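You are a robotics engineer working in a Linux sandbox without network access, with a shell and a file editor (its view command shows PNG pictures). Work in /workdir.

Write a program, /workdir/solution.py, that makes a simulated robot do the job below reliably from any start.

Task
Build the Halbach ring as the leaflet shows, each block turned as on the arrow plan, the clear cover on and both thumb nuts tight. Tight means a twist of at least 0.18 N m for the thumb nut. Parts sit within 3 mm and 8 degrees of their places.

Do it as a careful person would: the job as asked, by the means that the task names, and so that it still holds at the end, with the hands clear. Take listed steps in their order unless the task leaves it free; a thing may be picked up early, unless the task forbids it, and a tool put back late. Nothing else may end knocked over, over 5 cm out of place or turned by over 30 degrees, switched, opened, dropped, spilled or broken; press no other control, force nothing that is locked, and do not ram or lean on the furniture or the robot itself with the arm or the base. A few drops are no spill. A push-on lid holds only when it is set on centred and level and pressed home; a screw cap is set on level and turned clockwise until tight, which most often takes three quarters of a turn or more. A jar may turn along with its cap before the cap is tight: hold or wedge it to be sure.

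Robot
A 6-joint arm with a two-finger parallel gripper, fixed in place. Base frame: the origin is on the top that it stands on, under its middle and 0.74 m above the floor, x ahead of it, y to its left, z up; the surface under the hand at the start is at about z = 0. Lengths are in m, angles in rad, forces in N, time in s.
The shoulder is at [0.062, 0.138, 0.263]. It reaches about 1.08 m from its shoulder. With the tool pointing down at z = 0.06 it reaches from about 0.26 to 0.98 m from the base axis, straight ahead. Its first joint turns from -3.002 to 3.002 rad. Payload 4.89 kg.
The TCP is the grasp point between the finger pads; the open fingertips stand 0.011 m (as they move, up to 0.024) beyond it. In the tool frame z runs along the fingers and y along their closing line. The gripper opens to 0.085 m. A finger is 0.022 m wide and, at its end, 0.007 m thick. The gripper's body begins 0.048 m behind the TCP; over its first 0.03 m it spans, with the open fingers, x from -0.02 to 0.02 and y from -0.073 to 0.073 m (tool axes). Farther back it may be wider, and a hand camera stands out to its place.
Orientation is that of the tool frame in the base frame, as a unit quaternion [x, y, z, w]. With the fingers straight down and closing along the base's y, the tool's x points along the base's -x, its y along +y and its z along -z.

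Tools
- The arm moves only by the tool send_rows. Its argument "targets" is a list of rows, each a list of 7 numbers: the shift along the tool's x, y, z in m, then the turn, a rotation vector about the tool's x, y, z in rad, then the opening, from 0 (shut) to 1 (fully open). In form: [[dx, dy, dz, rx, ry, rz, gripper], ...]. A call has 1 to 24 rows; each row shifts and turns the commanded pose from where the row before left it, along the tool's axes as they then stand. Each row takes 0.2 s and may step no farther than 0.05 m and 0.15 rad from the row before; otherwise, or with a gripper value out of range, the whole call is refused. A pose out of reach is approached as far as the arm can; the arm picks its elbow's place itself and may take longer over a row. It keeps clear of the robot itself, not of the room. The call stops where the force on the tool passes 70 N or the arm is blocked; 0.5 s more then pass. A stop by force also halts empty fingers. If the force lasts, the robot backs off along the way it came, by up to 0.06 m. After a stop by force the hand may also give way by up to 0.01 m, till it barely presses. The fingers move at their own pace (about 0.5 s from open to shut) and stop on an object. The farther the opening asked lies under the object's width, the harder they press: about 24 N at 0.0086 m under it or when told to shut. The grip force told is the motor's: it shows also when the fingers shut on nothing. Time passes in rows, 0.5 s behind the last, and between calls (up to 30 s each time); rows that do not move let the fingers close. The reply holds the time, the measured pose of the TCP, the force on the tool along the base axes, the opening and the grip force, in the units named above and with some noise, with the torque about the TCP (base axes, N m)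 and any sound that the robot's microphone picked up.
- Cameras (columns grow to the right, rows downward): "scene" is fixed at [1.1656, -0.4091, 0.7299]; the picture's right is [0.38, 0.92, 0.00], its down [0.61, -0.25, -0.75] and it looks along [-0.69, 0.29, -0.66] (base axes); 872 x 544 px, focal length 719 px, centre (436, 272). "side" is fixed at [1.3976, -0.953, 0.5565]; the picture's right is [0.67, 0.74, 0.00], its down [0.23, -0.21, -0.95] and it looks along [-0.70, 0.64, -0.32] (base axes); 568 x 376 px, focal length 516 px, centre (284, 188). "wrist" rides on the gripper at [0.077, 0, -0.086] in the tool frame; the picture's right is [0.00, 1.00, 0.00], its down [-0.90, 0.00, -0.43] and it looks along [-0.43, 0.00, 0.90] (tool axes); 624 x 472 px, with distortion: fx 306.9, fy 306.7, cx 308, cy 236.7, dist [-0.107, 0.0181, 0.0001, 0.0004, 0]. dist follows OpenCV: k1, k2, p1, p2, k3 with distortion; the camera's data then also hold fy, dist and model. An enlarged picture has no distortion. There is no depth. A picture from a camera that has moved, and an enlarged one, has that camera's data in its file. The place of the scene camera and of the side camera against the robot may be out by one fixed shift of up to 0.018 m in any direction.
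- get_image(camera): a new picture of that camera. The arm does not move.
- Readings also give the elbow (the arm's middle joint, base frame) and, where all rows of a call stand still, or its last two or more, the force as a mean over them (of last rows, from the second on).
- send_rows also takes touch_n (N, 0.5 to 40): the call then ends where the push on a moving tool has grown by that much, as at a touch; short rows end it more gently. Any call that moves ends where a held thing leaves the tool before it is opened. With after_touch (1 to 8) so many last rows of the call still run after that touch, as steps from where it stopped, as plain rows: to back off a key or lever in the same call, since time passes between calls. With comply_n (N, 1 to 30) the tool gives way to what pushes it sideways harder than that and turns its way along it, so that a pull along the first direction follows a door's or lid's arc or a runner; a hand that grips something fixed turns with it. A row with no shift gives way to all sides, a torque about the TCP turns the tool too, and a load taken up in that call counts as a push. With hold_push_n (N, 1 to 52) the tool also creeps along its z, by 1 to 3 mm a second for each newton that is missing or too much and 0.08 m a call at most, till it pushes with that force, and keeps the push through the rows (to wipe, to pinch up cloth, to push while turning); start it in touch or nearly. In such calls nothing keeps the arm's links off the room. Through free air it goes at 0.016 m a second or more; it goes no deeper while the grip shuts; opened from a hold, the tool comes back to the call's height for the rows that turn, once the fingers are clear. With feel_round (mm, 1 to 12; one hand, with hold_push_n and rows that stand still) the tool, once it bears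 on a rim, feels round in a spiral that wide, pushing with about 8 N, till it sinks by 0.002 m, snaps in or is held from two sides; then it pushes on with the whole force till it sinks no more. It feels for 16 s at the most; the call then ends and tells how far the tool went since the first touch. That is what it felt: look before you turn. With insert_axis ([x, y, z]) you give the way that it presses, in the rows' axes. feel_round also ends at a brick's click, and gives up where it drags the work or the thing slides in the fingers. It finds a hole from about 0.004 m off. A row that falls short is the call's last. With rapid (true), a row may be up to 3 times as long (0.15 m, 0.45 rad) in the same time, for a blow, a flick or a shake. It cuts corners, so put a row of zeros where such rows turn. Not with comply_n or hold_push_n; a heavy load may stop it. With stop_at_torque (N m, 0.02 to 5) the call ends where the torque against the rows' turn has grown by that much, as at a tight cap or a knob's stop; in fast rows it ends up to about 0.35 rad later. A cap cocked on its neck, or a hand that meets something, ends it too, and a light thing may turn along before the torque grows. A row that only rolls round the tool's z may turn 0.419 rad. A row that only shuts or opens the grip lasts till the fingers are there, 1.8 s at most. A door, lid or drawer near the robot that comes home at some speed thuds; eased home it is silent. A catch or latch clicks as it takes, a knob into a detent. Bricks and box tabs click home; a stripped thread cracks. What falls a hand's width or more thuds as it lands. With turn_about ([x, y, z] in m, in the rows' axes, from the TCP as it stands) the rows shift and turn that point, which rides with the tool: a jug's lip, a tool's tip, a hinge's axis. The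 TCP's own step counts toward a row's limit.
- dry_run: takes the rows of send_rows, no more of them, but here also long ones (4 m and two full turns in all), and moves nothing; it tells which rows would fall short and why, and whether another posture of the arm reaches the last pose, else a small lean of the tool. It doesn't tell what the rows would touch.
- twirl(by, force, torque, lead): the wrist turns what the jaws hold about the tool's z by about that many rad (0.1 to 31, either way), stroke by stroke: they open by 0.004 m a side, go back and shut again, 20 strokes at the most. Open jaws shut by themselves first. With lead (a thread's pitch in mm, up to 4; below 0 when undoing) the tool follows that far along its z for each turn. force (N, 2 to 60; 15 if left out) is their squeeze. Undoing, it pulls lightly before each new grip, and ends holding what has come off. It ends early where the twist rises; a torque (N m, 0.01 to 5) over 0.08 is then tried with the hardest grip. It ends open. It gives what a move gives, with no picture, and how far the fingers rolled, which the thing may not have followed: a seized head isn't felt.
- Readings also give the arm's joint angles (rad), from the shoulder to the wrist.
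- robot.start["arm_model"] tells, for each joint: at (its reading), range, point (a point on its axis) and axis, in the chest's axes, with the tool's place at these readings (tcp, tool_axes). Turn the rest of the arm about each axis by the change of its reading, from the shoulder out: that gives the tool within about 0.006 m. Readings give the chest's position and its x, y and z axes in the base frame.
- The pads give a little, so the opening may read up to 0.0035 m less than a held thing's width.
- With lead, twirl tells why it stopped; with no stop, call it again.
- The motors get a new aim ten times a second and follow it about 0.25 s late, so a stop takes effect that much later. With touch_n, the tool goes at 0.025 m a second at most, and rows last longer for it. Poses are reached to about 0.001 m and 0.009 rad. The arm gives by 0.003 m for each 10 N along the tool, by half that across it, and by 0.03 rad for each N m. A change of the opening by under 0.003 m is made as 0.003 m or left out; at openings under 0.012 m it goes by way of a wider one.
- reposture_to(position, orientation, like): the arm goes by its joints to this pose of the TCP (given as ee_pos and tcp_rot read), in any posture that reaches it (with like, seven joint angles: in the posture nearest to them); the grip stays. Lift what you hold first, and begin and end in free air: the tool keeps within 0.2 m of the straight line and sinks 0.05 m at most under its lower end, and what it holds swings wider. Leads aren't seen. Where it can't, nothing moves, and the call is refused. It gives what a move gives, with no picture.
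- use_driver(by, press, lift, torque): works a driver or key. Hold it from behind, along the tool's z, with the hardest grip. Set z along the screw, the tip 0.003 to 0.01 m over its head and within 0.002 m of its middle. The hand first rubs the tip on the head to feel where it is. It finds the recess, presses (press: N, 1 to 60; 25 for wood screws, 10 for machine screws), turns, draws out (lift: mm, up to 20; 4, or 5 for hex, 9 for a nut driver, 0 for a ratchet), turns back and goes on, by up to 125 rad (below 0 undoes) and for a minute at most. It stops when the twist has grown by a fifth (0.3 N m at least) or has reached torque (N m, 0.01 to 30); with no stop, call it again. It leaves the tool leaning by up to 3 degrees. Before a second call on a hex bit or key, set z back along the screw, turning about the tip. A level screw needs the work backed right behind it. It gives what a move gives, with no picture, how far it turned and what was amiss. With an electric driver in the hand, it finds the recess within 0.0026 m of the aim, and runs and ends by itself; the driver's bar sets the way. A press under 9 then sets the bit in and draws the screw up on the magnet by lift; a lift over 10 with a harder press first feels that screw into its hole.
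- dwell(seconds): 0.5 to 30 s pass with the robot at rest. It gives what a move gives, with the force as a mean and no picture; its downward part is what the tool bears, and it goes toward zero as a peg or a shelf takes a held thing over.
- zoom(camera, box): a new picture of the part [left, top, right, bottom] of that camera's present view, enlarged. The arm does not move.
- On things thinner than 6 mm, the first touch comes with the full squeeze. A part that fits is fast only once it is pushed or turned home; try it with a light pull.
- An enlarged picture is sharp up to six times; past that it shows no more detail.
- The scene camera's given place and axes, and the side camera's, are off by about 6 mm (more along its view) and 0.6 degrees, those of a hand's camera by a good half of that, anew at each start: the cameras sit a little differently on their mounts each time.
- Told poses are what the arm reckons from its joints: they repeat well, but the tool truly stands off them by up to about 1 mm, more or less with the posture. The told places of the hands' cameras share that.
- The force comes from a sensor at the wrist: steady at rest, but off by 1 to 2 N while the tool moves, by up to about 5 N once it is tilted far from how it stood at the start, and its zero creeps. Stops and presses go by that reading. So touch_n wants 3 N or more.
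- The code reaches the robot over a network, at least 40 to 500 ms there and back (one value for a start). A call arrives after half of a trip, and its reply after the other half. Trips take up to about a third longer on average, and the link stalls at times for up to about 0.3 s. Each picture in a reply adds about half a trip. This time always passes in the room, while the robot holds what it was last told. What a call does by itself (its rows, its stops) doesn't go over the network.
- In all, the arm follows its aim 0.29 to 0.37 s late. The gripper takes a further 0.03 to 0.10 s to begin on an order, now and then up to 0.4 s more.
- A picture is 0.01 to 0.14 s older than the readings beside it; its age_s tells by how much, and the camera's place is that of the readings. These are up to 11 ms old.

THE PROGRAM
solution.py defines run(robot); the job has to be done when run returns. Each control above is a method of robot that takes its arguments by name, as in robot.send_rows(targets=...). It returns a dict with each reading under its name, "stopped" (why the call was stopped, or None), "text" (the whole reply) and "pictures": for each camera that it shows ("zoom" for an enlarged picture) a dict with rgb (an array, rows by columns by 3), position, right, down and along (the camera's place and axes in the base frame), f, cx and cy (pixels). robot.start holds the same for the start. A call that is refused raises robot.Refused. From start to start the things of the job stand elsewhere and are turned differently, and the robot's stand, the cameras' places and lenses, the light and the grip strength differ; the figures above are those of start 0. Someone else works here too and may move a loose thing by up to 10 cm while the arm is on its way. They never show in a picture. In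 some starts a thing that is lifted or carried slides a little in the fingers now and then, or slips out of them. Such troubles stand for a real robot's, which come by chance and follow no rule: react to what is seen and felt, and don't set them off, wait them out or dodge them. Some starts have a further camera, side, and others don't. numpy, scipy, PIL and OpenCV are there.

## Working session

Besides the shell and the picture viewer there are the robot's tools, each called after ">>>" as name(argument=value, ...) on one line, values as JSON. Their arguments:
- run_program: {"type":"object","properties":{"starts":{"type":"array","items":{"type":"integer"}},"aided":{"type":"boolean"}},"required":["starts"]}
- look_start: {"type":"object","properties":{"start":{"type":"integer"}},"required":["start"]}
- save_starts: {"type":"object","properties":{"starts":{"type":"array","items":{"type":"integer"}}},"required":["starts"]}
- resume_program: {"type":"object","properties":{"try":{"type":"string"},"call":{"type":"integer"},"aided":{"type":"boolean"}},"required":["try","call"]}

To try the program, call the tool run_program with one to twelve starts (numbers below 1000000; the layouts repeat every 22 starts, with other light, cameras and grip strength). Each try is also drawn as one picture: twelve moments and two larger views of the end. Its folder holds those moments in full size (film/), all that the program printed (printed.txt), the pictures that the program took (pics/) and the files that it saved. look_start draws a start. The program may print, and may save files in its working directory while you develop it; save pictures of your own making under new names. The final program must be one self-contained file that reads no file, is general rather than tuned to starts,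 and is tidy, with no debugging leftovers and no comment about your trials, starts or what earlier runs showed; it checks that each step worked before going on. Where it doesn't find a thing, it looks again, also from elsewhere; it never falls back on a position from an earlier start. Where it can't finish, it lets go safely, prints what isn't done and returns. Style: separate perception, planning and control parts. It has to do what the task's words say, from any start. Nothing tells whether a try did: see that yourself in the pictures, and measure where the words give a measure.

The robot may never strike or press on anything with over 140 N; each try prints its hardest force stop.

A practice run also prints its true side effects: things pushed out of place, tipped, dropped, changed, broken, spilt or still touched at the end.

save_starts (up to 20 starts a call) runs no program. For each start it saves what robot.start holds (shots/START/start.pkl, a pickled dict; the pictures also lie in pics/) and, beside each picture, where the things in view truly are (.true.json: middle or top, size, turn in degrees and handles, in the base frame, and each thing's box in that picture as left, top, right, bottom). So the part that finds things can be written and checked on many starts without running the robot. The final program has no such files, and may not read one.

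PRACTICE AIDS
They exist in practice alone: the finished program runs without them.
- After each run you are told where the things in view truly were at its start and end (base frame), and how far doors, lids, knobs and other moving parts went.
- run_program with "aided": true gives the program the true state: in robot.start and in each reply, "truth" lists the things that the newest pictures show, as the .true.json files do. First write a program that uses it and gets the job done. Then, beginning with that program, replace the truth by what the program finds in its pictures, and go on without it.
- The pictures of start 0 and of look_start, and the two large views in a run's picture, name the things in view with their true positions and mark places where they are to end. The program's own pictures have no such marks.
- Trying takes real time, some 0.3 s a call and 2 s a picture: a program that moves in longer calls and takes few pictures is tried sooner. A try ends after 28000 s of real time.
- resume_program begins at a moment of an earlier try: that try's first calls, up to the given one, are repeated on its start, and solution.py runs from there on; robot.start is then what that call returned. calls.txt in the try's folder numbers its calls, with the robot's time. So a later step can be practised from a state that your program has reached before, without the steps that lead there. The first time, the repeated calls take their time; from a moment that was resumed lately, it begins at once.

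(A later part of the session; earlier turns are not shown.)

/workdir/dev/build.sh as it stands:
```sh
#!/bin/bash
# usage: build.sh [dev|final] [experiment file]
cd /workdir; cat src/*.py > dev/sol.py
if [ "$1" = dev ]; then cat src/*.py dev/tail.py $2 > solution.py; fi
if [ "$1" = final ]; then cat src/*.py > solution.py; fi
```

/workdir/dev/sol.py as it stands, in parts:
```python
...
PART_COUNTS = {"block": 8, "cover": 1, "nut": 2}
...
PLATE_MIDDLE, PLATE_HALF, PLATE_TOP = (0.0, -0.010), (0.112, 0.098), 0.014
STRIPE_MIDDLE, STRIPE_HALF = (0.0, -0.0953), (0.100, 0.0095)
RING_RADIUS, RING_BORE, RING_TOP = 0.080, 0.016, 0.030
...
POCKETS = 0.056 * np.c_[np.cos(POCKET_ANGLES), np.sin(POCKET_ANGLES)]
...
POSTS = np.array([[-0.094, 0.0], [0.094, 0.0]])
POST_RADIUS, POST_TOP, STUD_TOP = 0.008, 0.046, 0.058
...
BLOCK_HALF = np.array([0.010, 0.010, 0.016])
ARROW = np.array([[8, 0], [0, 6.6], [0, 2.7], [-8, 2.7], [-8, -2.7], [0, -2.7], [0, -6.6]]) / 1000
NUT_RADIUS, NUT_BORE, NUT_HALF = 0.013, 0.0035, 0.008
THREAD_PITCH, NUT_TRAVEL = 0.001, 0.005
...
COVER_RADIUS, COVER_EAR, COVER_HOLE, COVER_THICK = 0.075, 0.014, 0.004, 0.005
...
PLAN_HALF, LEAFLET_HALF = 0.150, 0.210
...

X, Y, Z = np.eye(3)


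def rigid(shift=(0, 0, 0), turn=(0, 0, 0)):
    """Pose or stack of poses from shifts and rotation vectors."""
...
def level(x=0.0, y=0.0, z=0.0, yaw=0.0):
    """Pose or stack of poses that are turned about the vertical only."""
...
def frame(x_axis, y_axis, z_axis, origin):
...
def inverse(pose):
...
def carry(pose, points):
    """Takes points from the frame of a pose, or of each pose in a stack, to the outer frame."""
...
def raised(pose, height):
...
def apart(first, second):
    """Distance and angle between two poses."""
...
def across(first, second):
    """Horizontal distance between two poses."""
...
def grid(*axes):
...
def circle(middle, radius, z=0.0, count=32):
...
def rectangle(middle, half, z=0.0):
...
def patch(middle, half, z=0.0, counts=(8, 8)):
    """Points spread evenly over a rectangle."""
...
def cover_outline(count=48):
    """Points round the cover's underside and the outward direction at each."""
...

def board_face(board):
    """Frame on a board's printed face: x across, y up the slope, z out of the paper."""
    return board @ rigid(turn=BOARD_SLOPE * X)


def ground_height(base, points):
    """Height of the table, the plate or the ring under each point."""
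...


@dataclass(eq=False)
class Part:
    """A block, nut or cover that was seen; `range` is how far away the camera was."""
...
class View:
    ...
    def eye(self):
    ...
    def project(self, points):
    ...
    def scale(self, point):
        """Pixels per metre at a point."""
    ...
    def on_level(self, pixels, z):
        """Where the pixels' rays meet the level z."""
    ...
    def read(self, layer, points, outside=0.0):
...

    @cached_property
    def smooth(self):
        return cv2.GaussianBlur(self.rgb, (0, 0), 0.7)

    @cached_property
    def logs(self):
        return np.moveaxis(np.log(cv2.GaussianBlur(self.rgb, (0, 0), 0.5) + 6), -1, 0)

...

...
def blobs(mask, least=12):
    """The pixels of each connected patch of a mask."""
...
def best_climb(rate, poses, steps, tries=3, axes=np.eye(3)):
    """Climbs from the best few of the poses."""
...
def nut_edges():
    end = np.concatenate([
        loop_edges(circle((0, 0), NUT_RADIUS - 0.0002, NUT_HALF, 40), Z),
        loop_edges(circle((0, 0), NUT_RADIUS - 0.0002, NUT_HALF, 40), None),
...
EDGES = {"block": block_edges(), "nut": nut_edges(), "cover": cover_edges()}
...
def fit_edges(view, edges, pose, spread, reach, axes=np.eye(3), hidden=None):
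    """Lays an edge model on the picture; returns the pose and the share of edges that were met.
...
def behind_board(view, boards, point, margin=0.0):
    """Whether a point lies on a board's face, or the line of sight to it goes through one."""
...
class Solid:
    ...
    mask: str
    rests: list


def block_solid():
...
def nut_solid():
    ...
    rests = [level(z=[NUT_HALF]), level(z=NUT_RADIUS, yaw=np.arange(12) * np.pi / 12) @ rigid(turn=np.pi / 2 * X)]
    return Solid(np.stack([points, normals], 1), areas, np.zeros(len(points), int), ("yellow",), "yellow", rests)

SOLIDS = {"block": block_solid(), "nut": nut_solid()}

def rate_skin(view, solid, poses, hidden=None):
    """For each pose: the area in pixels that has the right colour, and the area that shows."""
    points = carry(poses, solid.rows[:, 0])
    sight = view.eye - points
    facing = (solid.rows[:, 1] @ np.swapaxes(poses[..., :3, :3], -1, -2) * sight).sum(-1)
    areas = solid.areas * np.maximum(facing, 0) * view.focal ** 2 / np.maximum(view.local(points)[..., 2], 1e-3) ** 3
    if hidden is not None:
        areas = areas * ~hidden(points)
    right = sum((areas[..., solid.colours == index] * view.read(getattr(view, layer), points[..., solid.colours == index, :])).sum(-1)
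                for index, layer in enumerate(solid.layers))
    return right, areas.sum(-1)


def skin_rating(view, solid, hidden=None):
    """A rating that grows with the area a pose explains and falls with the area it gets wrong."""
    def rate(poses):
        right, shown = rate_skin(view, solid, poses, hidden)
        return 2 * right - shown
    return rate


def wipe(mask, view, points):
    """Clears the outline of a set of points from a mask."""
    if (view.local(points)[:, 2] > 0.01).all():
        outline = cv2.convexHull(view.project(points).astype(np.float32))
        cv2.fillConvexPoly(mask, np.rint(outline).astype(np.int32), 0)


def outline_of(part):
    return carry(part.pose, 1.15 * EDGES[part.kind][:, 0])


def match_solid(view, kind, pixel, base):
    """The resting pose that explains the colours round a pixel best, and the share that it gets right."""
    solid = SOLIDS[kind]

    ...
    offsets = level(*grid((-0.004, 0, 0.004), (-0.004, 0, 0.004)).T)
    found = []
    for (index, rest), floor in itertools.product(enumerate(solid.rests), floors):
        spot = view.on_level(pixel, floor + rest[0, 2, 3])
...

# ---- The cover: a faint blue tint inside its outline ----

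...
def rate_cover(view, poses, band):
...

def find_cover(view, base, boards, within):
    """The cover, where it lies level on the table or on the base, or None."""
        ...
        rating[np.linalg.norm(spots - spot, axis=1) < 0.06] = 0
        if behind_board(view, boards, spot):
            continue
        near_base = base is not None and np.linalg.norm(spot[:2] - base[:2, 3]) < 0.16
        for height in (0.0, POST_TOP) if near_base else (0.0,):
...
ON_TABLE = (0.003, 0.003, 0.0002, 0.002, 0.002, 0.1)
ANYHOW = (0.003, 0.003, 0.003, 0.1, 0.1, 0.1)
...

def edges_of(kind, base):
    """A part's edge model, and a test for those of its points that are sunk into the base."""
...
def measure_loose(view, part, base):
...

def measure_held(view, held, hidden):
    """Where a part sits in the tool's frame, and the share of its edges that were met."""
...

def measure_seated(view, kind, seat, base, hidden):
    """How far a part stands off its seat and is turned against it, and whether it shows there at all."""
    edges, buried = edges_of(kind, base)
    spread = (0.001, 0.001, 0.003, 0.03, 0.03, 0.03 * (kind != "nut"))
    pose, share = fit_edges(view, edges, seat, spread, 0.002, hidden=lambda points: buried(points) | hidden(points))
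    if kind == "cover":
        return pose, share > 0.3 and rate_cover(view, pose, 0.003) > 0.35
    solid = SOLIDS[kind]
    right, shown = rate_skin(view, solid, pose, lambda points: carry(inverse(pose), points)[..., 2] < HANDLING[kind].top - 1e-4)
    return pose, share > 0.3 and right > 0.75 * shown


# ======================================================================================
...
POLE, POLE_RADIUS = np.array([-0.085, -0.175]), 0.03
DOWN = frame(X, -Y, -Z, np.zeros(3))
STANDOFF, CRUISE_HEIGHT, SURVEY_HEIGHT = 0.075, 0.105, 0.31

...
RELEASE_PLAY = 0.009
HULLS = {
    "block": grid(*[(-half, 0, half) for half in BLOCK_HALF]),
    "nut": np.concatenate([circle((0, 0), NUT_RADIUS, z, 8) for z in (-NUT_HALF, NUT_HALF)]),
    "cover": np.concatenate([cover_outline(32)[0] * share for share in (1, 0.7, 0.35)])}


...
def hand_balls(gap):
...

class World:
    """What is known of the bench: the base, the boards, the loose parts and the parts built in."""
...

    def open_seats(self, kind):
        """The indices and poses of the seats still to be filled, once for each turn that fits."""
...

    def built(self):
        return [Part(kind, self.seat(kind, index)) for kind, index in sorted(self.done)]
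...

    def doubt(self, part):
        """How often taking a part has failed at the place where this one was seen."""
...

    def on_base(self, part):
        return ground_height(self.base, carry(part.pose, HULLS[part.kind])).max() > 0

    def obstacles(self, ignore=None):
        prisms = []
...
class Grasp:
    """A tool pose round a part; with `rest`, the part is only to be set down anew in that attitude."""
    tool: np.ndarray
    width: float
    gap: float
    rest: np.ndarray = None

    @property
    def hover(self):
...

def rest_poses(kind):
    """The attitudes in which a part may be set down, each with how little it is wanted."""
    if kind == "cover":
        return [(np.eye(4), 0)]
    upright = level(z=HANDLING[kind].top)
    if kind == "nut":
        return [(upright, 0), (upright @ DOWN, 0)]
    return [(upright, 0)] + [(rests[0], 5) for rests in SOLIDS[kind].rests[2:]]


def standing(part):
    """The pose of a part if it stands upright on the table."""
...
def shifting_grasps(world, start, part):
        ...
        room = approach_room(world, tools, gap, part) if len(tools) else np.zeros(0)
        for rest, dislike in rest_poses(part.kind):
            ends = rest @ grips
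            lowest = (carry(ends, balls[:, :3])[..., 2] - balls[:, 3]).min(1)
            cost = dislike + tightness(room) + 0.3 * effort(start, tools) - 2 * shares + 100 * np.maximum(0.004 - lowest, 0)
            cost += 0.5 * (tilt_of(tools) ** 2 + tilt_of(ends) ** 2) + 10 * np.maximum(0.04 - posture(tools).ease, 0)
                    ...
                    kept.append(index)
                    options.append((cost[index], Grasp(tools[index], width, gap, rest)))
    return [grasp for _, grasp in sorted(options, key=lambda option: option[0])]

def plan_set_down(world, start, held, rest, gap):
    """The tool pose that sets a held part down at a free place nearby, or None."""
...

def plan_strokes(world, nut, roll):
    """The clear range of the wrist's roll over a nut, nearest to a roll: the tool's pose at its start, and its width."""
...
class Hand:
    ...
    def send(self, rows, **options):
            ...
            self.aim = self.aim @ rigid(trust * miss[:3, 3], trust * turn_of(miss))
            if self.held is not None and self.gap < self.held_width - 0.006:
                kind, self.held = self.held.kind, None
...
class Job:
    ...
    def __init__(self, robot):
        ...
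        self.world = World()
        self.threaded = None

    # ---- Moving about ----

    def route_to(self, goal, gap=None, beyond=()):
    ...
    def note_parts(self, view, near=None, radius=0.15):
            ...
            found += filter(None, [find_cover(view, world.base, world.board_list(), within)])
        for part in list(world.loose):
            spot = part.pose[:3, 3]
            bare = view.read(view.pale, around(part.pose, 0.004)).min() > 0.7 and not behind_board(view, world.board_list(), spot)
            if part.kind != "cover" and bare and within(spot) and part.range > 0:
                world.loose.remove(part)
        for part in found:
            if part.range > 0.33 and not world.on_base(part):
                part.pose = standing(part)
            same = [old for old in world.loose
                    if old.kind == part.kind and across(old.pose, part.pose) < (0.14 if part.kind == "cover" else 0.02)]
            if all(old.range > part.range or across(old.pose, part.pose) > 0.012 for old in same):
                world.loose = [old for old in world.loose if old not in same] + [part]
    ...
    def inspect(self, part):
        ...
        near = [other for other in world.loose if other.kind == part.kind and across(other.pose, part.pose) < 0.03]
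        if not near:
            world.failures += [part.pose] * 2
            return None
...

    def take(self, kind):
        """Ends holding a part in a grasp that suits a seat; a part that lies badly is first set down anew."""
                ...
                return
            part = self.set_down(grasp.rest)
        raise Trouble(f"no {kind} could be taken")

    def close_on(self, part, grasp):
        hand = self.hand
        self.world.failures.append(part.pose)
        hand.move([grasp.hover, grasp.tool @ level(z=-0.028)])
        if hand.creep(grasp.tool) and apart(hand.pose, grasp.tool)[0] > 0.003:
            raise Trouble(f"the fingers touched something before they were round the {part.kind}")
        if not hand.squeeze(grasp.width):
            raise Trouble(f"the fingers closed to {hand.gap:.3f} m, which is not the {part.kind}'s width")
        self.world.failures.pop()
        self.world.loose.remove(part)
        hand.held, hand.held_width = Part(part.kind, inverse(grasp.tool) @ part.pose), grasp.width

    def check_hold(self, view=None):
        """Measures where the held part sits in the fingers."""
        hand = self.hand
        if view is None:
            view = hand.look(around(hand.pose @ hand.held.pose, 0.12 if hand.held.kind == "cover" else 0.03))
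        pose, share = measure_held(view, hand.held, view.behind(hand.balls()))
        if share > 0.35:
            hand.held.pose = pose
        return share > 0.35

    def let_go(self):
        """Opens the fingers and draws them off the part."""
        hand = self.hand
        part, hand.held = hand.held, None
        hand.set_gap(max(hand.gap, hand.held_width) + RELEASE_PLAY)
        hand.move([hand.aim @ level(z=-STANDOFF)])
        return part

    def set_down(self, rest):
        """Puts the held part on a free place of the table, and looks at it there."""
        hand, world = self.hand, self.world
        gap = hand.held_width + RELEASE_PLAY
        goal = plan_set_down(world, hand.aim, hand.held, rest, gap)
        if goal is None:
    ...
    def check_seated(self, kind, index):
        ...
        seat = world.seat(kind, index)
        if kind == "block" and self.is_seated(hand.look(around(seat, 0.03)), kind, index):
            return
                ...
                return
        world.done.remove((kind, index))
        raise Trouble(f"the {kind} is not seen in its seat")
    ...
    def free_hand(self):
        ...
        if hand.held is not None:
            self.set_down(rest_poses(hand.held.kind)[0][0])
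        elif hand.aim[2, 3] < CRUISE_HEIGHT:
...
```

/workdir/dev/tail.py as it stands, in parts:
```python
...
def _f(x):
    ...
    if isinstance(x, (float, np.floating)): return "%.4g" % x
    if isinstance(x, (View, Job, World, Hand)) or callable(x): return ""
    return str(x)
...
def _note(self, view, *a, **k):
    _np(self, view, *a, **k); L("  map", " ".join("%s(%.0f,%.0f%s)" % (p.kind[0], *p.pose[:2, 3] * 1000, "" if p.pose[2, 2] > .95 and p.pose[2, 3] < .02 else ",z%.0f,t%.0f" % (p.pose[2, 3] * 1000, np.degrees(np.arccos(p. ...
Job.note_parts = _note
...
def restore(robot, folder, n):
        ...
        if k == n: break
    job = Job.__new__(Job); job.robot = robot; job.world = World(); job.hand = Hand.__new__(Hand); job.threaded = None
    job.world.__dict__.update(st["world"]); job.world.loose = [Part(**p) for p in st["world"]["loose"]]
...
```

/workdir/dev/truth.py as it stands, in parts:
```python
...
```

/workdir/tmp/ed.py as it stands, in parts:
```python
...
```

```bash
cd /workdir; cp -r src tmp/src_018; cat > tmp/e1.py <<'E'
from ed import *
# ---------- head
sub(A,'X, Y, Z = np.eye(3)\n','X, Y, Z = np.eye(3)\nDOWN = np.diag([1.0, -1.0, -1.0, 1.0])\n')
sub(C,'DOWN = frame(X, -Y, -Z, np.zeros(3))\n','')
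sub(A,'NUT_RADIUS, NUT_BORE, NUT_HALF = 0.013, 0.0035, 0.008','NUT_RADIUS, NUT_KNURL, NUT_BORE, NUT_HALF = 0.013, 0.0004, 0.0036, 0.008')
sub(B,'NUT_RADIUS - 0.0002','NUT_RADIUS - NUT_KNURL',2)
between(A,'def ground_height(base, points):','@dataclass(eq=False)','''def base_height(base, points):
    """Height of the table, the plate or the ring under each point."""
    local = (points - base[:3, 3]) @ base[:3, :2]
    on_plate = (abs(local - PLATE_MIDDLE) < PLATE_HALF).all(-1)
    return np.where(np.linalg.norm(local, axis=-1) < RING_RADIUS, RING_TOP, on_plate * PLATE_TOP)


def footprint(part, points):
    """Whether points lie over or under a part that stands upright."""
    local = (points - part.pose[:3, 3]) @ part.pose[:3, :2]
    if part.kind == "block":
        return (abs(local) < BLOCK_HALF[:2]).all(-1)
    if part.kind == "nut":
        return np.linalg.norm(local, axis=-1) < NUT_RADIUS
    sides = circle((0, 0), 1, count=24)[:, :2]
    return (local @ sides.T < np.maximum(COVER_RADIUS, abs(sides @ POSTS[1]) + COVER_EAR)).all(-1)


''')
s=open(A).read().rstrip()+'''


class Bench:
    """The map of the bench: the base, the boards, the loose parts and the parts built in."""

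    def __init__(self):
        self.base = None
        self.boards = {}
        self.arrows = None
        self.loose = []
        self.done = set()
        self.threaded = None
        self.cover_lifted = False

    def board_list(self):
        return [(pose, {"plan": PLAN_HALF, "leaflet": LEAFLET_HALF}[name]) for name, pose in self.boards.items()]

    def seat(self, kind, index=0):
        """Where a part is to end."""
        if kind == "block":
            return self.base @ level(*POCKETS[index], PLATE_TOP + BLOCK_HALF[2], self.arrows[index])
        if kind == "nut":
            return self.base @ level(*POSTS[index], POST_TOP + COVER_THICK + NUT_HALF)
        return self.base @ level(z=POST_TOP)

    def built(self):
        return [Part(kind, self.seat(kind, index)) for kind, index in sorted(self.done)]

    def missing(self, kind):
        return [index for index in range(PART_COUNTS[kind]) if (kind, index) not in self.done]

    def next_kind(self):
        return next((kind for kind in PART_COUNTS if self.missing(kind)), None)

    def ground(self, points):
        """Height of the highest thing under each point on which a loose part may lie."""
        heights = base_height(self.base, points)
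        for part in self.built():
            if part.kind != "nut":
                top = POST_TOP + COVER_THICK * (part.kind == "cover")
                heights = np.maximum(heights, top * footprint(part, points))
        return heights

    def on_base(self, part):
        return base_height(self.base, carry(part.pose, HULLS[part.kind])).max() > 0

'''
open(A,'w').write(s)
hulls='''HULLS = {
    "block": grid(*[(-half, 0, half) for half in BLOCK_HALF]),
    "nut": np.concatenate([circle((0, 0), NUT_RADIUS, z, 8) for z in (-NUT_HALF, NUT_HALF)]),
    "cover": np.concatenate([cover_outline(32)[0] * share for share in (1, 0.7, 0.35)])}
'''
sub(C,hulls,'')
sub(A,'def board_face(board):',hulls+'\n\ndef board_face(board):')
# ---------- plan
between(C,'class World:','    def open_seats','''class World(Bench):
    """The map, with what the planner adds to it: the room that is left, and where it has failed."""

    def __init__(self):
        super().__init__()
        self.known_ground = []
        self.failures = []

''')
between(C,'    def built(self):','    def doubt','')
between(C,'    def on_base(self, part):','    def obstacles','')
between(C,'def rest_poses(kind):','def standing','''def rest_poses(kind):
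    """The attitudes in which a part may be set down, each with the number of turns that it then still needs."""
    if kind == "cover":
        return [(np.eye(4), 0)]
    upright, other, *sides = (poses[0] for poses in SOLIDS[kind].rests)
    if kind == "nut":
        return [(upright, 0), (upright @ DOWN, 0), (other, 1)]
    return [(upright, 0), *[(side, 1) for side in sides], (other, 2)]


''')
sub(C,'''    """A tool pose round a part; with `rest`, the part is only to be set down anew in that attitude."""
    tool: np.ndarray
    width: float
    gap: float
    rest: np.ndarray = None
''','''    """A tool pose round a part; with `rest`, the part is only to be set down anew in that attitude."""
    tool: np.ndarray
    width: float
    gap: float
    rest: np.ndarray = None
    turns_left: int = 0
''')
sub(C,'for rest, dislike in rest_poses(part.kind):','for rest, turns_left in rest_poses(part.kind):')
sub(C,'cost = dislike + tightness(room)','cost = 5 * turns_left + tightness(room)')
sub(C,'Grasp(tools[index], width, gap, rest)','Grasp(tools[index], width, gap, rest, turns_left)')
between(C,'def plan_set_down','def plan_strokes','''def set_down_poses(world, start, held, rest, gap):
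    """Tool poses that set a held part down in an attitude at free places, the nearest first."""
    for spot in world.free_spots(held.kind, (start @ held.pose)[:3, 3])[:120:3]:
        tools = level(*spot, 0, np.arange(24) * np.pi / 12) @ rest @ inverse(held.pose)
        room = np.min([approach_room(world, tools, gap, None), world.clearance(raised(tools, STANDOFF), gap, held),
                       world.clearance(raised(tools, 0.003), gap, held)], axis=0)
        usable = np.flatnonzero((room > 0.004) & (posture(tools).ease > 0.04))
        yield from tools[usable[np.argsort((effort(start, tools) + tightness(room))[usable])][::3]]


def plan_set_down(world, start, held, rests, gap):
    """The tool pose that sets a held part down, if possible so that the next grasp takes it further, or None."""
    for rest, turns_left in rests:
        options = list(itertools.islice(set_down_poses(world, start, held, rest, gap), 24))
        for tool in options:
            part = Part(held.kind, upright_nut(held.kind, tool @ held.pose))
            grasps = (shifting_grasps if turns_left else direct_grasps)(world, tool, part)
            if any(grasp.turns_left < max(turns_left, 1) for grasp in grasps):
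                return tool
        if options:
            return options[0]
    return None


''')
sub(A,'def base_height(base, points):','''def upright_nut(kind, pose):
    """A nut is the same either way up: its pose is kept with z upwards."""
    return pose @ DOWN if kind == "nut" and pose[2, 2] < -0.5 else pose


def base_height(base, points):''')
# ---------- see
sub(B,'''    @cached_property
    def dark(self):''','''    @cached_property
    def glare(self):
        return np.asarray(self.picture["rgb"])[..., :2].min(-1) > 235

    @cached_property
    def dark(self):''')
between(B,'def rate_skin','def wipe','''def rate_skin(view, solid, poses, hidden=None):
    """For each pose: the area in pixels that has the right colour, and the area whose colour can be told."""
    points = carry(poses, solid.rows[:, 0])
    sight = view.eye - points
    facing = (solid.rows[:, 1] @ np.swapaxes(poses[..., :3, :3], -1, -2) * sight).sum(-1)
    areas = solid.areas * np.maximum(facing, 0) * view.focal ** 2 / np.maximum(view.local(points)[..., 2], 1e-3) ** 3
    if hidden is not None:
        areas = areas * ~hidden(points)
    right = np.zeros(areas.shape)
    for index, layer in enumerate(solid.layers):
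        right[..., solid.colours == index] = view.read(getattr(view, layer), points[..., solid.colours == index, :])
    if solid.shiny:
        areas = areas * np.maximum(right, 1 - 0.8 * view.read(view.glare, points))
    return (areas * right).sum(-1), areas.sum(-1)


def skin_rating(view, solid, hidden=None):
    """A rating that grows with the area a pose explains and falls with the area it gets wrong."""
    def rate(poses):
        right, shown = rate_skin(view, solid, poses, hidden)
        return 2 * right - shown
    return rate


def skin_share(view, kind, pose, hidden):
    right, shown = rate_skin(view, SOLIDS[kind], pose, hidden)
    return right / max(shown, 1e-6)


def below(heights):
    """A test for points that are sunk into the ground."""
    return lambda points: points[..., 2] < heights(points) - 0.001


''')
sub(B,'    rests: list\n','    rests: list\n    shiny: bool = False\n')
sub(B,'("yellow",), "yellow", rests)','("yellow",), "yellow", rests, True)')
between(B,'def match_solid','# ---- The cover','''def resting_matches(view, kind, pixel, bench):
    """For each way to rest, the pose that explains the colours round a pixel best; the best of them first."""
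    solid = SOLIDS[kind]
    buried = below(bench.ground)
    rate = skin_rating(view, solid, buried)
    spots = np.array([view.on_level(pixel, height) for height in (0.015, 0.035, 0.06)])
    floors = np.unique(bench.ground(spots[:, None] + patch((0, 0), (0.02, 0.02), counts=(4, 4))))
    if floors.max() > 0:
        floors = np.union1d(floors, [PLATE_TOP])
    offsets = level(*grid((-0.004, 0, 0.004), (-0.004, 0, 0.004)).T)
    found = []
    for (index, rest), floor in itertools.product(enumerate(solid.rests), floors):
        spot = view.on_level(pixel, floor + rest[0, 2, 3])
        poses = (level(*spot[:2], floor) @ offsets[:, None] @ rest).reshape(-1, 4, 4)
        rating, pose = best_climb(rate, poses, (0.002, 0.002, 0, 0, 0, 0.1 * (len(rest) > 1)), tries=1)
        found.append((rating * (1.0 if index == 0 else 0.85), pose))
        if kind == "block" and index == floors.max() == 0 and skin_share(view, kind, pose, buried) > 0.9:
            break
    return [pose for _, pose in sorted(found, key=lambda match: -match[0])]


def find_solids(view, kind, bench, known, within):
    """The blocks or nuts that show, but for the known ones; `within` tells whether a place is worth a look."""
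    mask = (getattr(view, SOLIDS[kind].mask) > 0.5).astype(np.uint8)
    for part in known:
        if part.kind == kind:
            wipe(mask, view, outline_of(part))
    if kind == "nut":
        wipe(mask, view, carry(bench.base, rectangle(STRIPE_MIDDLE, np.add(STRIPE_HALF, 0.003), PLATE_TOP)))
    parts = []
    for pixels in sorted(blobs(cv2.morphologyEx(mask, cv2.MORPH_CLOSE, np.ones((5, 5)))), key=len, reverse=True):
        spot = view.on_level(pixels.mean(0), 0.012)
        size = 0.02 * view.scale(spot)
        too_big = len(pixels) > 12 * size ** 2 or kind == "nut" and np.linalg.norm(np.ptp(pixels, axis=0)) > 5 * size
        if too_big or not within(spot) or behind_board(view, bench.board_list(), spot, 0.01):
            continue
        blob = np.zeros(mask.shape, np.float32)
        blob[pixels[:, 1], pixels[:, 0]] = 1
        for _ in range(3):
            if (blob * mask).sum() < 0.35 * size ** 2:
                break
            pixel = cv2.minMaxLoc(cv2.GaussianBlur(blob * mask, (0, 0), 0.4 * size))[3]
            pose = resting_matches(view, kind, pixel, bench)[0]
            part = Part(kind, pose, np.linalg.norm(pose[:3, 3] - view.eye))
            wipe(mask, view, outline_of(part))
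            crowded = view.read(blob * mask, circle(pose[:2, 3], 0.024, pose[2, 3])).mean()
            if skin_share(view, kind, pose, below(bench.ground)) > 0.62 and crowded < (0.1 if kind == "nut" else 0.5):
                parts.append(part)
    return parts


''')
sub(B,'def find_cover(view, base, boards, within):','def find_cover(view, bench, within):')
sub(B,'''        if behind_board(view, boards, spot):
            continue
        near_base = base is not None and np.linalg.norm(spot[:2] - base[:2, 3]) < 0.16''','''        if behind_board(view, bench.board_list(), spot):
            continue
        near_base = bench.cover_lifted and np.linalg.norm(spot[:2] - bench.base[:2, 3]) < 0.16''')
between(B,'def edges_of','def measure_held','''def measure_loose(view, part, bench):
    """A closer fit of a part that was found in the picture, and the share of its edges that were met."""
    buried = below(bench.ground)

    def fit(start, spread, reach):
        pose, share = fit_edges(view, EDGES[part.kind], start, spread, reach, hidden=buried)
        colours = 1.0 if part.kind == "cover" else skin_share(view, part.kind, pose, buried)
        return share + 0.5 * colours - 0.15 * (spread is ANYHOW), pose, share

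    fits = [fit(part.pose, ON_TABLE, 0.002)]
    if fits[0][2] < 0.6:
        starts = [part.pose]
        if part.kind != "cover":
            starts += resting_matches(view, part.kind, view.project(part.pose[:3, 3]), bench)[:4]
        fits += [fit(start, spread, 0.004) for start in starts for spread in (ON_TABLE, ANYHOW)]
    _, pose, share = max(fits, key=lambda found: found[0])
    return Part(part.kind, upright_nut(part.kind, pose), np.linalg.norm(pose[:3, 3] - view.eye)), share


''')
between(B,'def measure_seated',None,'''def measure_seated(view, kind, seat, base, hidden):
    """Where a part stands that should be in a seat, and whether it shows there at all."""
    buried = below(lambda points: base_height(base, points))
    spread = (0.001, 0.001, 0.003, 0.03, 0.03, 0.03 * (kind != "nut"))
    pose, share = fit_edges(view, EDGES[kind], seat, spread, 0.002, hidden=lambda points: buried(points) | hidden(points))
    if kind == "cover":
        return pose, share > 0.3 and rate_cover(view, pose, 0.003) > 0.35
    top = HULLS[kind][:, 2].max() - 1e-4
    colours = skin_share(view, kind, pose, lambda points: hidden(points) | (carry(inverse(pose), points)[..., 2] < top))
    return pose, share > 0.3 and colours > 0.75 or kind == "nut" and share > 0.55

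''')
# ---------- control
sub(D,'        self.threaded = None\n\n    # ---- Moving','\n    # ---- Moving')
s=open(D).read().replace('self.threaded','self.world.threaded'); open(D,'w').write(s)
sub(D,'if self.held is not None and self.gap < self.held_width - 0.006:','if self.held is not None and ("left the tool" in str(stopped) or self.gap < self.held_width - 0.006):')
between(D,'        found = []\n        built = world.built()','        for part in list(world.loose):','''        known = world.built()
        if self.hand.held is not None:
            known.append(Part(self.hand.held.kind, self.hand.pose @ self.hand.held.pose))
        if world.threaded is not None:
            known.append(Part("nut", raised(world.seat("nut", world.threaded), NUT_TRAVEL / 2)))
        found = [part for kind in SOLIDS if world.missing(kind) for part in find_solids(view, kind, world, known, within)]
        if all(part.kind != "cover" for part in known) and (near is None or world.next_kind() == "cover"):
            found += filter(None, [find_cover(view, world, within)])
''')
sub(D,' and within(spot) and part.range > 0:',' and within(spot):')
sub(D,'''        for part in found:
            if part.range > 0.33 and not world.on_base(part):''','''        for part in found:
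            if world.on_base(part) and part.kind != world.next_kind():
                continue
            if part.range > 0.33 and not world.on_base(part):''')
sub(D,'''            if all(old.range > part.range or across(old.pose, part.pose) > 0.012 for old in same):''','''            if all(old.range > part.range or across(old.pose, part.pose) > 0.012 or world.doubt(old) for old in same):''')
between(D,'        if not near:\n            world.failures','    def take','''        rough = min(near, key=lambda other: across(other.pose, part.pose), default=part)
        measured, share = measure_loose(view, rough, world)
        if not near and share < 0.65:
            world.failures += [part.pose] * 2
            return None
        world.loose = [other for other in world.loose if other is not rough and not other.kind == part.kind == "cover"]
        world.loose.append(measured)
        return measured

''')
sub(D,'part = self.set_down(grasp.rest)','part = self.set_down([(grasp.rest, grasp.turns_left)])')
between(D,'    def close_on','    def check_hold','''    def close_on(self, part, grasp):
        hand, world = self.hand, self.world
        world.failures.append(part.pose)
        hand.move([grasp.hover, grasp.tool @ level(z=-0.028)])
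        if hand.creep(grasp.tool) and apart(hand.pose, grasp.tool)[0] > 0.003:
            raise Trouble(f"the fingers touched something before they were round the {part.kind}")
        if not hand.squeeze(grasp.width):
            raise Trouble(f"the fingers closed to {hand.gap:.3f} m, which is not the {part.kind}'s width")
        world.loose.remove(part)
        world.cover_lifted |= part.kind == "cover"
        hand.held, hand.held_width = Part(part.kind, inverse(grasp.tool) @ part.pose), grasp.width
        if world.on_base(part):
            self.lift_off_base()
        world.failures.pop()

    def lift_off_base(self):
        """Draws the held part slowly up off the base, and leaves it there if it holds fast."""
        hand, world = self.hand, self.world
        if not hand.creep(raised(hand.aim, 0.018), touch=6.0):
            return
        place = hand.pose @ hand.held.pose
        part = self.let_go()
        studs = [index for index in world.missing("nut") if across(world.seat("nut", index), place) < 0.004]
        if part.kind == "nut" and studs:
            world.threaded = studs[0]
        raise Trouble(f"the {part.kind} holds fast on the base")

''')
sub(D,'''    def set_down(self, rest):
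        """Puts the held part on a free place of the table, and looks at it there."""''','''    def set_down(self, rests):
        """Puts the held part on a free place of the table in one of some attitudes, and looks at it there."""''')
sub(D,'plan_set_down(world, hand.aim, hand.held, rest, gap)','plan_set_down(world, hand.aim, hand.held, rests, gap)')
sub(D,'self.set_down(rest_poses(hand.held.kind)[0][0])','self.set_down(rest_poses(hand.held.kind))')
between(D,'        if kind == "block" and self.is_seated(hand.look','        world.done.remove','''        if kind != "cover" and self.is_seated(hand.look(around(seat, 0.03)), kind, index):
            return
        for height in (0.17, 0.22):
            view = self.locate_base()
            seat = world.seat(kind, index)
            if kind != "cover" and self.look_at(seat[:3, 3], height):
                view = hand.look(around(seat, 0.03))
            if self.is_seated(view, kind, index):
                return
''')
sub(T,'job.hand = Hand.__new__(Hand); job.threaded = None','job.hand = Hand.__new__(Hand)')
sub(T,'np.degrees(np.arccos(p.pose[2, 2]))','np.degrees(np.arccos(np.clip(p.pose[2, 2], -1, 1)))')
sub(T,'(View, Job, World, Hand)) or callable(x)','(View, Job, Bench, Hand)) or callable(x)')
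E
cd tmp && python3 e1.py && cd .. && dev/build.sh dev && python3 -m pyflakes dev/sol.py 2>&1 | head; grep -n "ground_height\|match_solid\|edges_of" src/* tmp/t1.py tmp/t2.py tmp/sim.py tmp/b.py | head -20; cat tmp/t2.py | head -40
```

```text
python3.13: No module named pyflakes
import sys,time,pickle; sys.path[:0]=['dev','tmp']
from t1 import *
NAMES={'block':'arrow block','nut':'thumb nut','cover':'clear cover'}
def report(v,s,boards,base,shift=np.zeros(2),tol=.03):
    out=''
    for kind in NAMES:
        t0=time.time()
        if kind=='cover': f=find_cover(v,base,boards,within); f=[f] if f else []
        else: f=find_solids(v,kind,base,boards,[],within)
        tr=[t for t in named(s,NAMES[kind]) if v.shows(np.array(t['centre']))]; ok=0; fp=[]; es=[0]; ys=[0]; lying=0
        for p in f:
            d=[np.linalg.norm(p.pose[:2,3]-shift-t['centre'][:2]) for t in tr]
            if d and min(d)<tol:
                ok+=1; es.append(min(d)*1000); t=tr[int(np.argmin(d))]
                if p.pose[2,2]<.9 or p.pose[2,3]>.02: lying+=1
                elif kind=='block': ys.append(abs(np.degrees(wrapped(yaw_of(p.pose)-np.radians(t['yaw']+90)))))
                elif kind=='cover': ys.append(abs(np.degrees(wrapped(2*(yaw_of(p.pose)-np.radians(t['yaw'])))/2)))
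            else: fp.append(np.round(p.pose[:3,3],2).tolist())
        out+=' | %s %d/%d e%.0f y%.0f%s%s %.1fs'%(kind[0],ok,len(tr),max(es),max(ys),' ly%d'%lying if lying else '',' FP%s'%fp if fp else '',time.time()-t0)
    return out
def setup(v):
    rp,plan=find_plan(v); boards=[]
    if rp>.6:
        rl,leaf=find_leaflet(v); boards=[(plan,.15),(leaf,.21)]
    return boards,find_base(v,boards)[1]
if __name__=='__main__':
  for s in [0,4,5,14,16,23,24,27,36,37]:
    st=start(s); v=View(st['pictures']['scene'],told_camera(st['pictures']['scene'])); boards,base=setup(v)
    v=View(v.picture,v.camera,grey_gains(v,base)); print(s,report(v,s,boards,base,(base-tbase(s))[:2,3]))
  for s in [0,2,3,6,14,16]:
    d=pickle.load(open(f'runs/011_start{s}/shots.pkl','rb')); st=start(s); v=View(st['pictures']['scene'],told_camera(st['pictures']['scene'])); boards,base=setup(v)
    for x in d['shots']:
        if x['tag'] in('base1','base2'): continue
        v=View(x['pic'],told_camera(x['pic']))
        if x['tag']=='high':
            base=find_base(v,boards)[1]; g=grey_gains(v,base); boards=[(find_print(v,P,[b],1)[1],h) for (b,h),P in zip(boards,(PLAN_PRINT,LEAFLET_PRINT))]
        v=View(v.picture,v.camera,g)
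        if x['tag']=='high' or s in(6,14): print(s,x['tag'],report(v,s,boards,base))
```

```bash
cd /workdir; cat > tmp/a.py <<'E'
from h import *
def chk(run,n,kind,xy):
    w,h=state(run,n); v=load(run,n); t=time.time()
    f=find_solids(v,kind,w,w.built(),lambda p: np.linalg.norm(p[...,:2]-xy,axis=-1)<.15)
    for p in f:
        m,s=measure_loose(v,p,w); print(run,n,P(p.pose),P(m.pose),'%.2f'%s,'%.1fs'%(time.time()-t))
chk('018_start4',224,'nut',(.41,-.04)); chk('018_start4',228,'nut',(.41,-.04)); chk('018_start3',241,'nut',(.29,-.21)); chk('018_start2',31,'block',(.367,-.353))
w,h=state('018_start4',224)
p=Part('nut',level(.4073,-.0382,.013,np.radians(132))@rigid(turn=np.pi/2*X)); w.loose=[p]
g=shifting_grasps(w,h['aim'],p); print(len(g),P(g[0].tool),g[0].turns_left)
w.loose=[]; held=Part('nut',inverse(g[0].tool)@p.pose); t=time.time()
tool=plan_set_down(w,g[0].tool,held,[(g[0].rest,g[0].turns_left)],.035); print(P(tool),P(tool@held.pose),time.time()-t)
import re
for run in ('018_start2','018_start5'):
    for l in [l for l in open('runs/%s/log.txt'%run) if 'measure_seated' in l and 'nut' in l][:4]:
        n=int(l.split()[0]); w,h=state(run,n); v=load(run,n)
        i=int(np.argmin([np.linalg.norm(v.project(w.seat('nut',k)[:3,3])-v.middle) for k in (0,1)]))
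        b=hand_balls(v.d['gap']); b=np.c_[carry(v.tool,b[:,:3]),b[:,3]]
        p,ok=measure_seated(v,'nut',w.seat('nut',i),w.base,v.behind(b)); print(run,n,P(w.seat('nut',i)),P(p),ok)
E
python3 tmp/a.py; timeout 500 python3 tmp/sim.py 0 4 2>&1 | tail
```

```text
018_start4 224 [410.5 -36.0 8.0 y0.0 t0.0] [410.5 -35.2 8.0 y-0.0 t0.0] 1.00 0.1s
018_start4 228 [410.4 -35.2 8.0 y0.0 t0.0] [410.3 -35.0 8.0 y-0.0 t0.0] 0.97 0.1s
018_start3 241 [290.2 -212.0 8.0 y0.0 t0.0] [290.5 -211.9 8.0 y0.0 t0.0] 0.89 0.3s
018_start2 31 [366.7 -353.4 10.0 y-75.0 t90.0] [366.5 -353.7 10.0 y-75.7 t90.0] 0.92 0.2s
018_start2 31 [366.3 -246.8 16.0 y155.7 t0.0] [365.8 -246.9 16.0 y151.3 t0.0] 0.92 0.2s
11 [407.5 -38.0 29.8 y-138.0 t180.0] 1
[407.5 -38.1 29.8 y-165.0 t180.0] [407.3 -38.2 13.0 y105.0 t90.0] 0.6610832214355469
018_start2 301 [279.3 -598.4 59.0 y-90.3 t0.0] [279.3 -598.4 59.0 y-90.3 t0.0] False
018_start2 361 [279.2 -598.2 59.0 y-90.3 t0.0] [279.1 -597.5 59.9 y-90.3 t1.2] False
018_start2 364 [279.2 -598.4 59.0 y-90.3 t0.0] [279.1 -598.0 59.7 y-90.3 t1.7] False
018_start2 386 [279.1 -598.3 59.0 y-90.3 t0.0] [279.2 -598.6 58.8 y-90.3 t1.5] False
018_start5 216 [563.9 -114.2 59.0 y15.6 t0.0] [564.0 -114.1 59.6 y15.6 t0.4] True
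018_start5 219 [563.7 -113.9 59.0 y15.6 t0.0] [564.0 -113.9 59.1 y15.6 t0.4] True
018_start5 241 [563.7 -113.9 59.0 y15.6 t0.0] [564.2 -113.7 58.9 y15.6 t0.7] True
018_start5 244 [563.8 -113.8 59.0 y15.6 t0.0] [564.0 -113.7 59.2 y15.6 t0.3] True
                                                             ~~~~~~~~^^^
  File "/workdir/tmp/sim.py", line 38, in simulate
    if not fetch(j,j.choose_part(kind),notes): h.aim=FakeHand().aim; continue
           ~~~~~^^^^^^^^^^^^^^^^^^^^^^^^^^^^^
  File "/workdir/tmp/sim.py", line 29, in fetch
    goal=plan_set_down(w,h.aim,h.held,g.rest,g.width+RELEASE_PLAY)
  File "/workdir/dev/sol.py", line 1275, in plan_set_down
    for rest, turns_left in rests:
        ^^^^^^^^^^^^^^^^
ValueError: too many values to unpack (expected 2)
```

```bash
cd /workdir; sed -i 's/h.held,g.rest,g.width/h.held,[(g.rest,g.turns_left)],g.width/' tmp/sim.py; timeout 500 python3 tmp/sim.py 4 14 2>&1 | tail -5 | cut -c1-400
```

```text
4 11 dry 2 n(211,-135) lean31 e51 1.2s
14 11 dry 0 c(224,-228) lean21 e77 1.8s; n(65,-299) lean31 e50 1.0s
```

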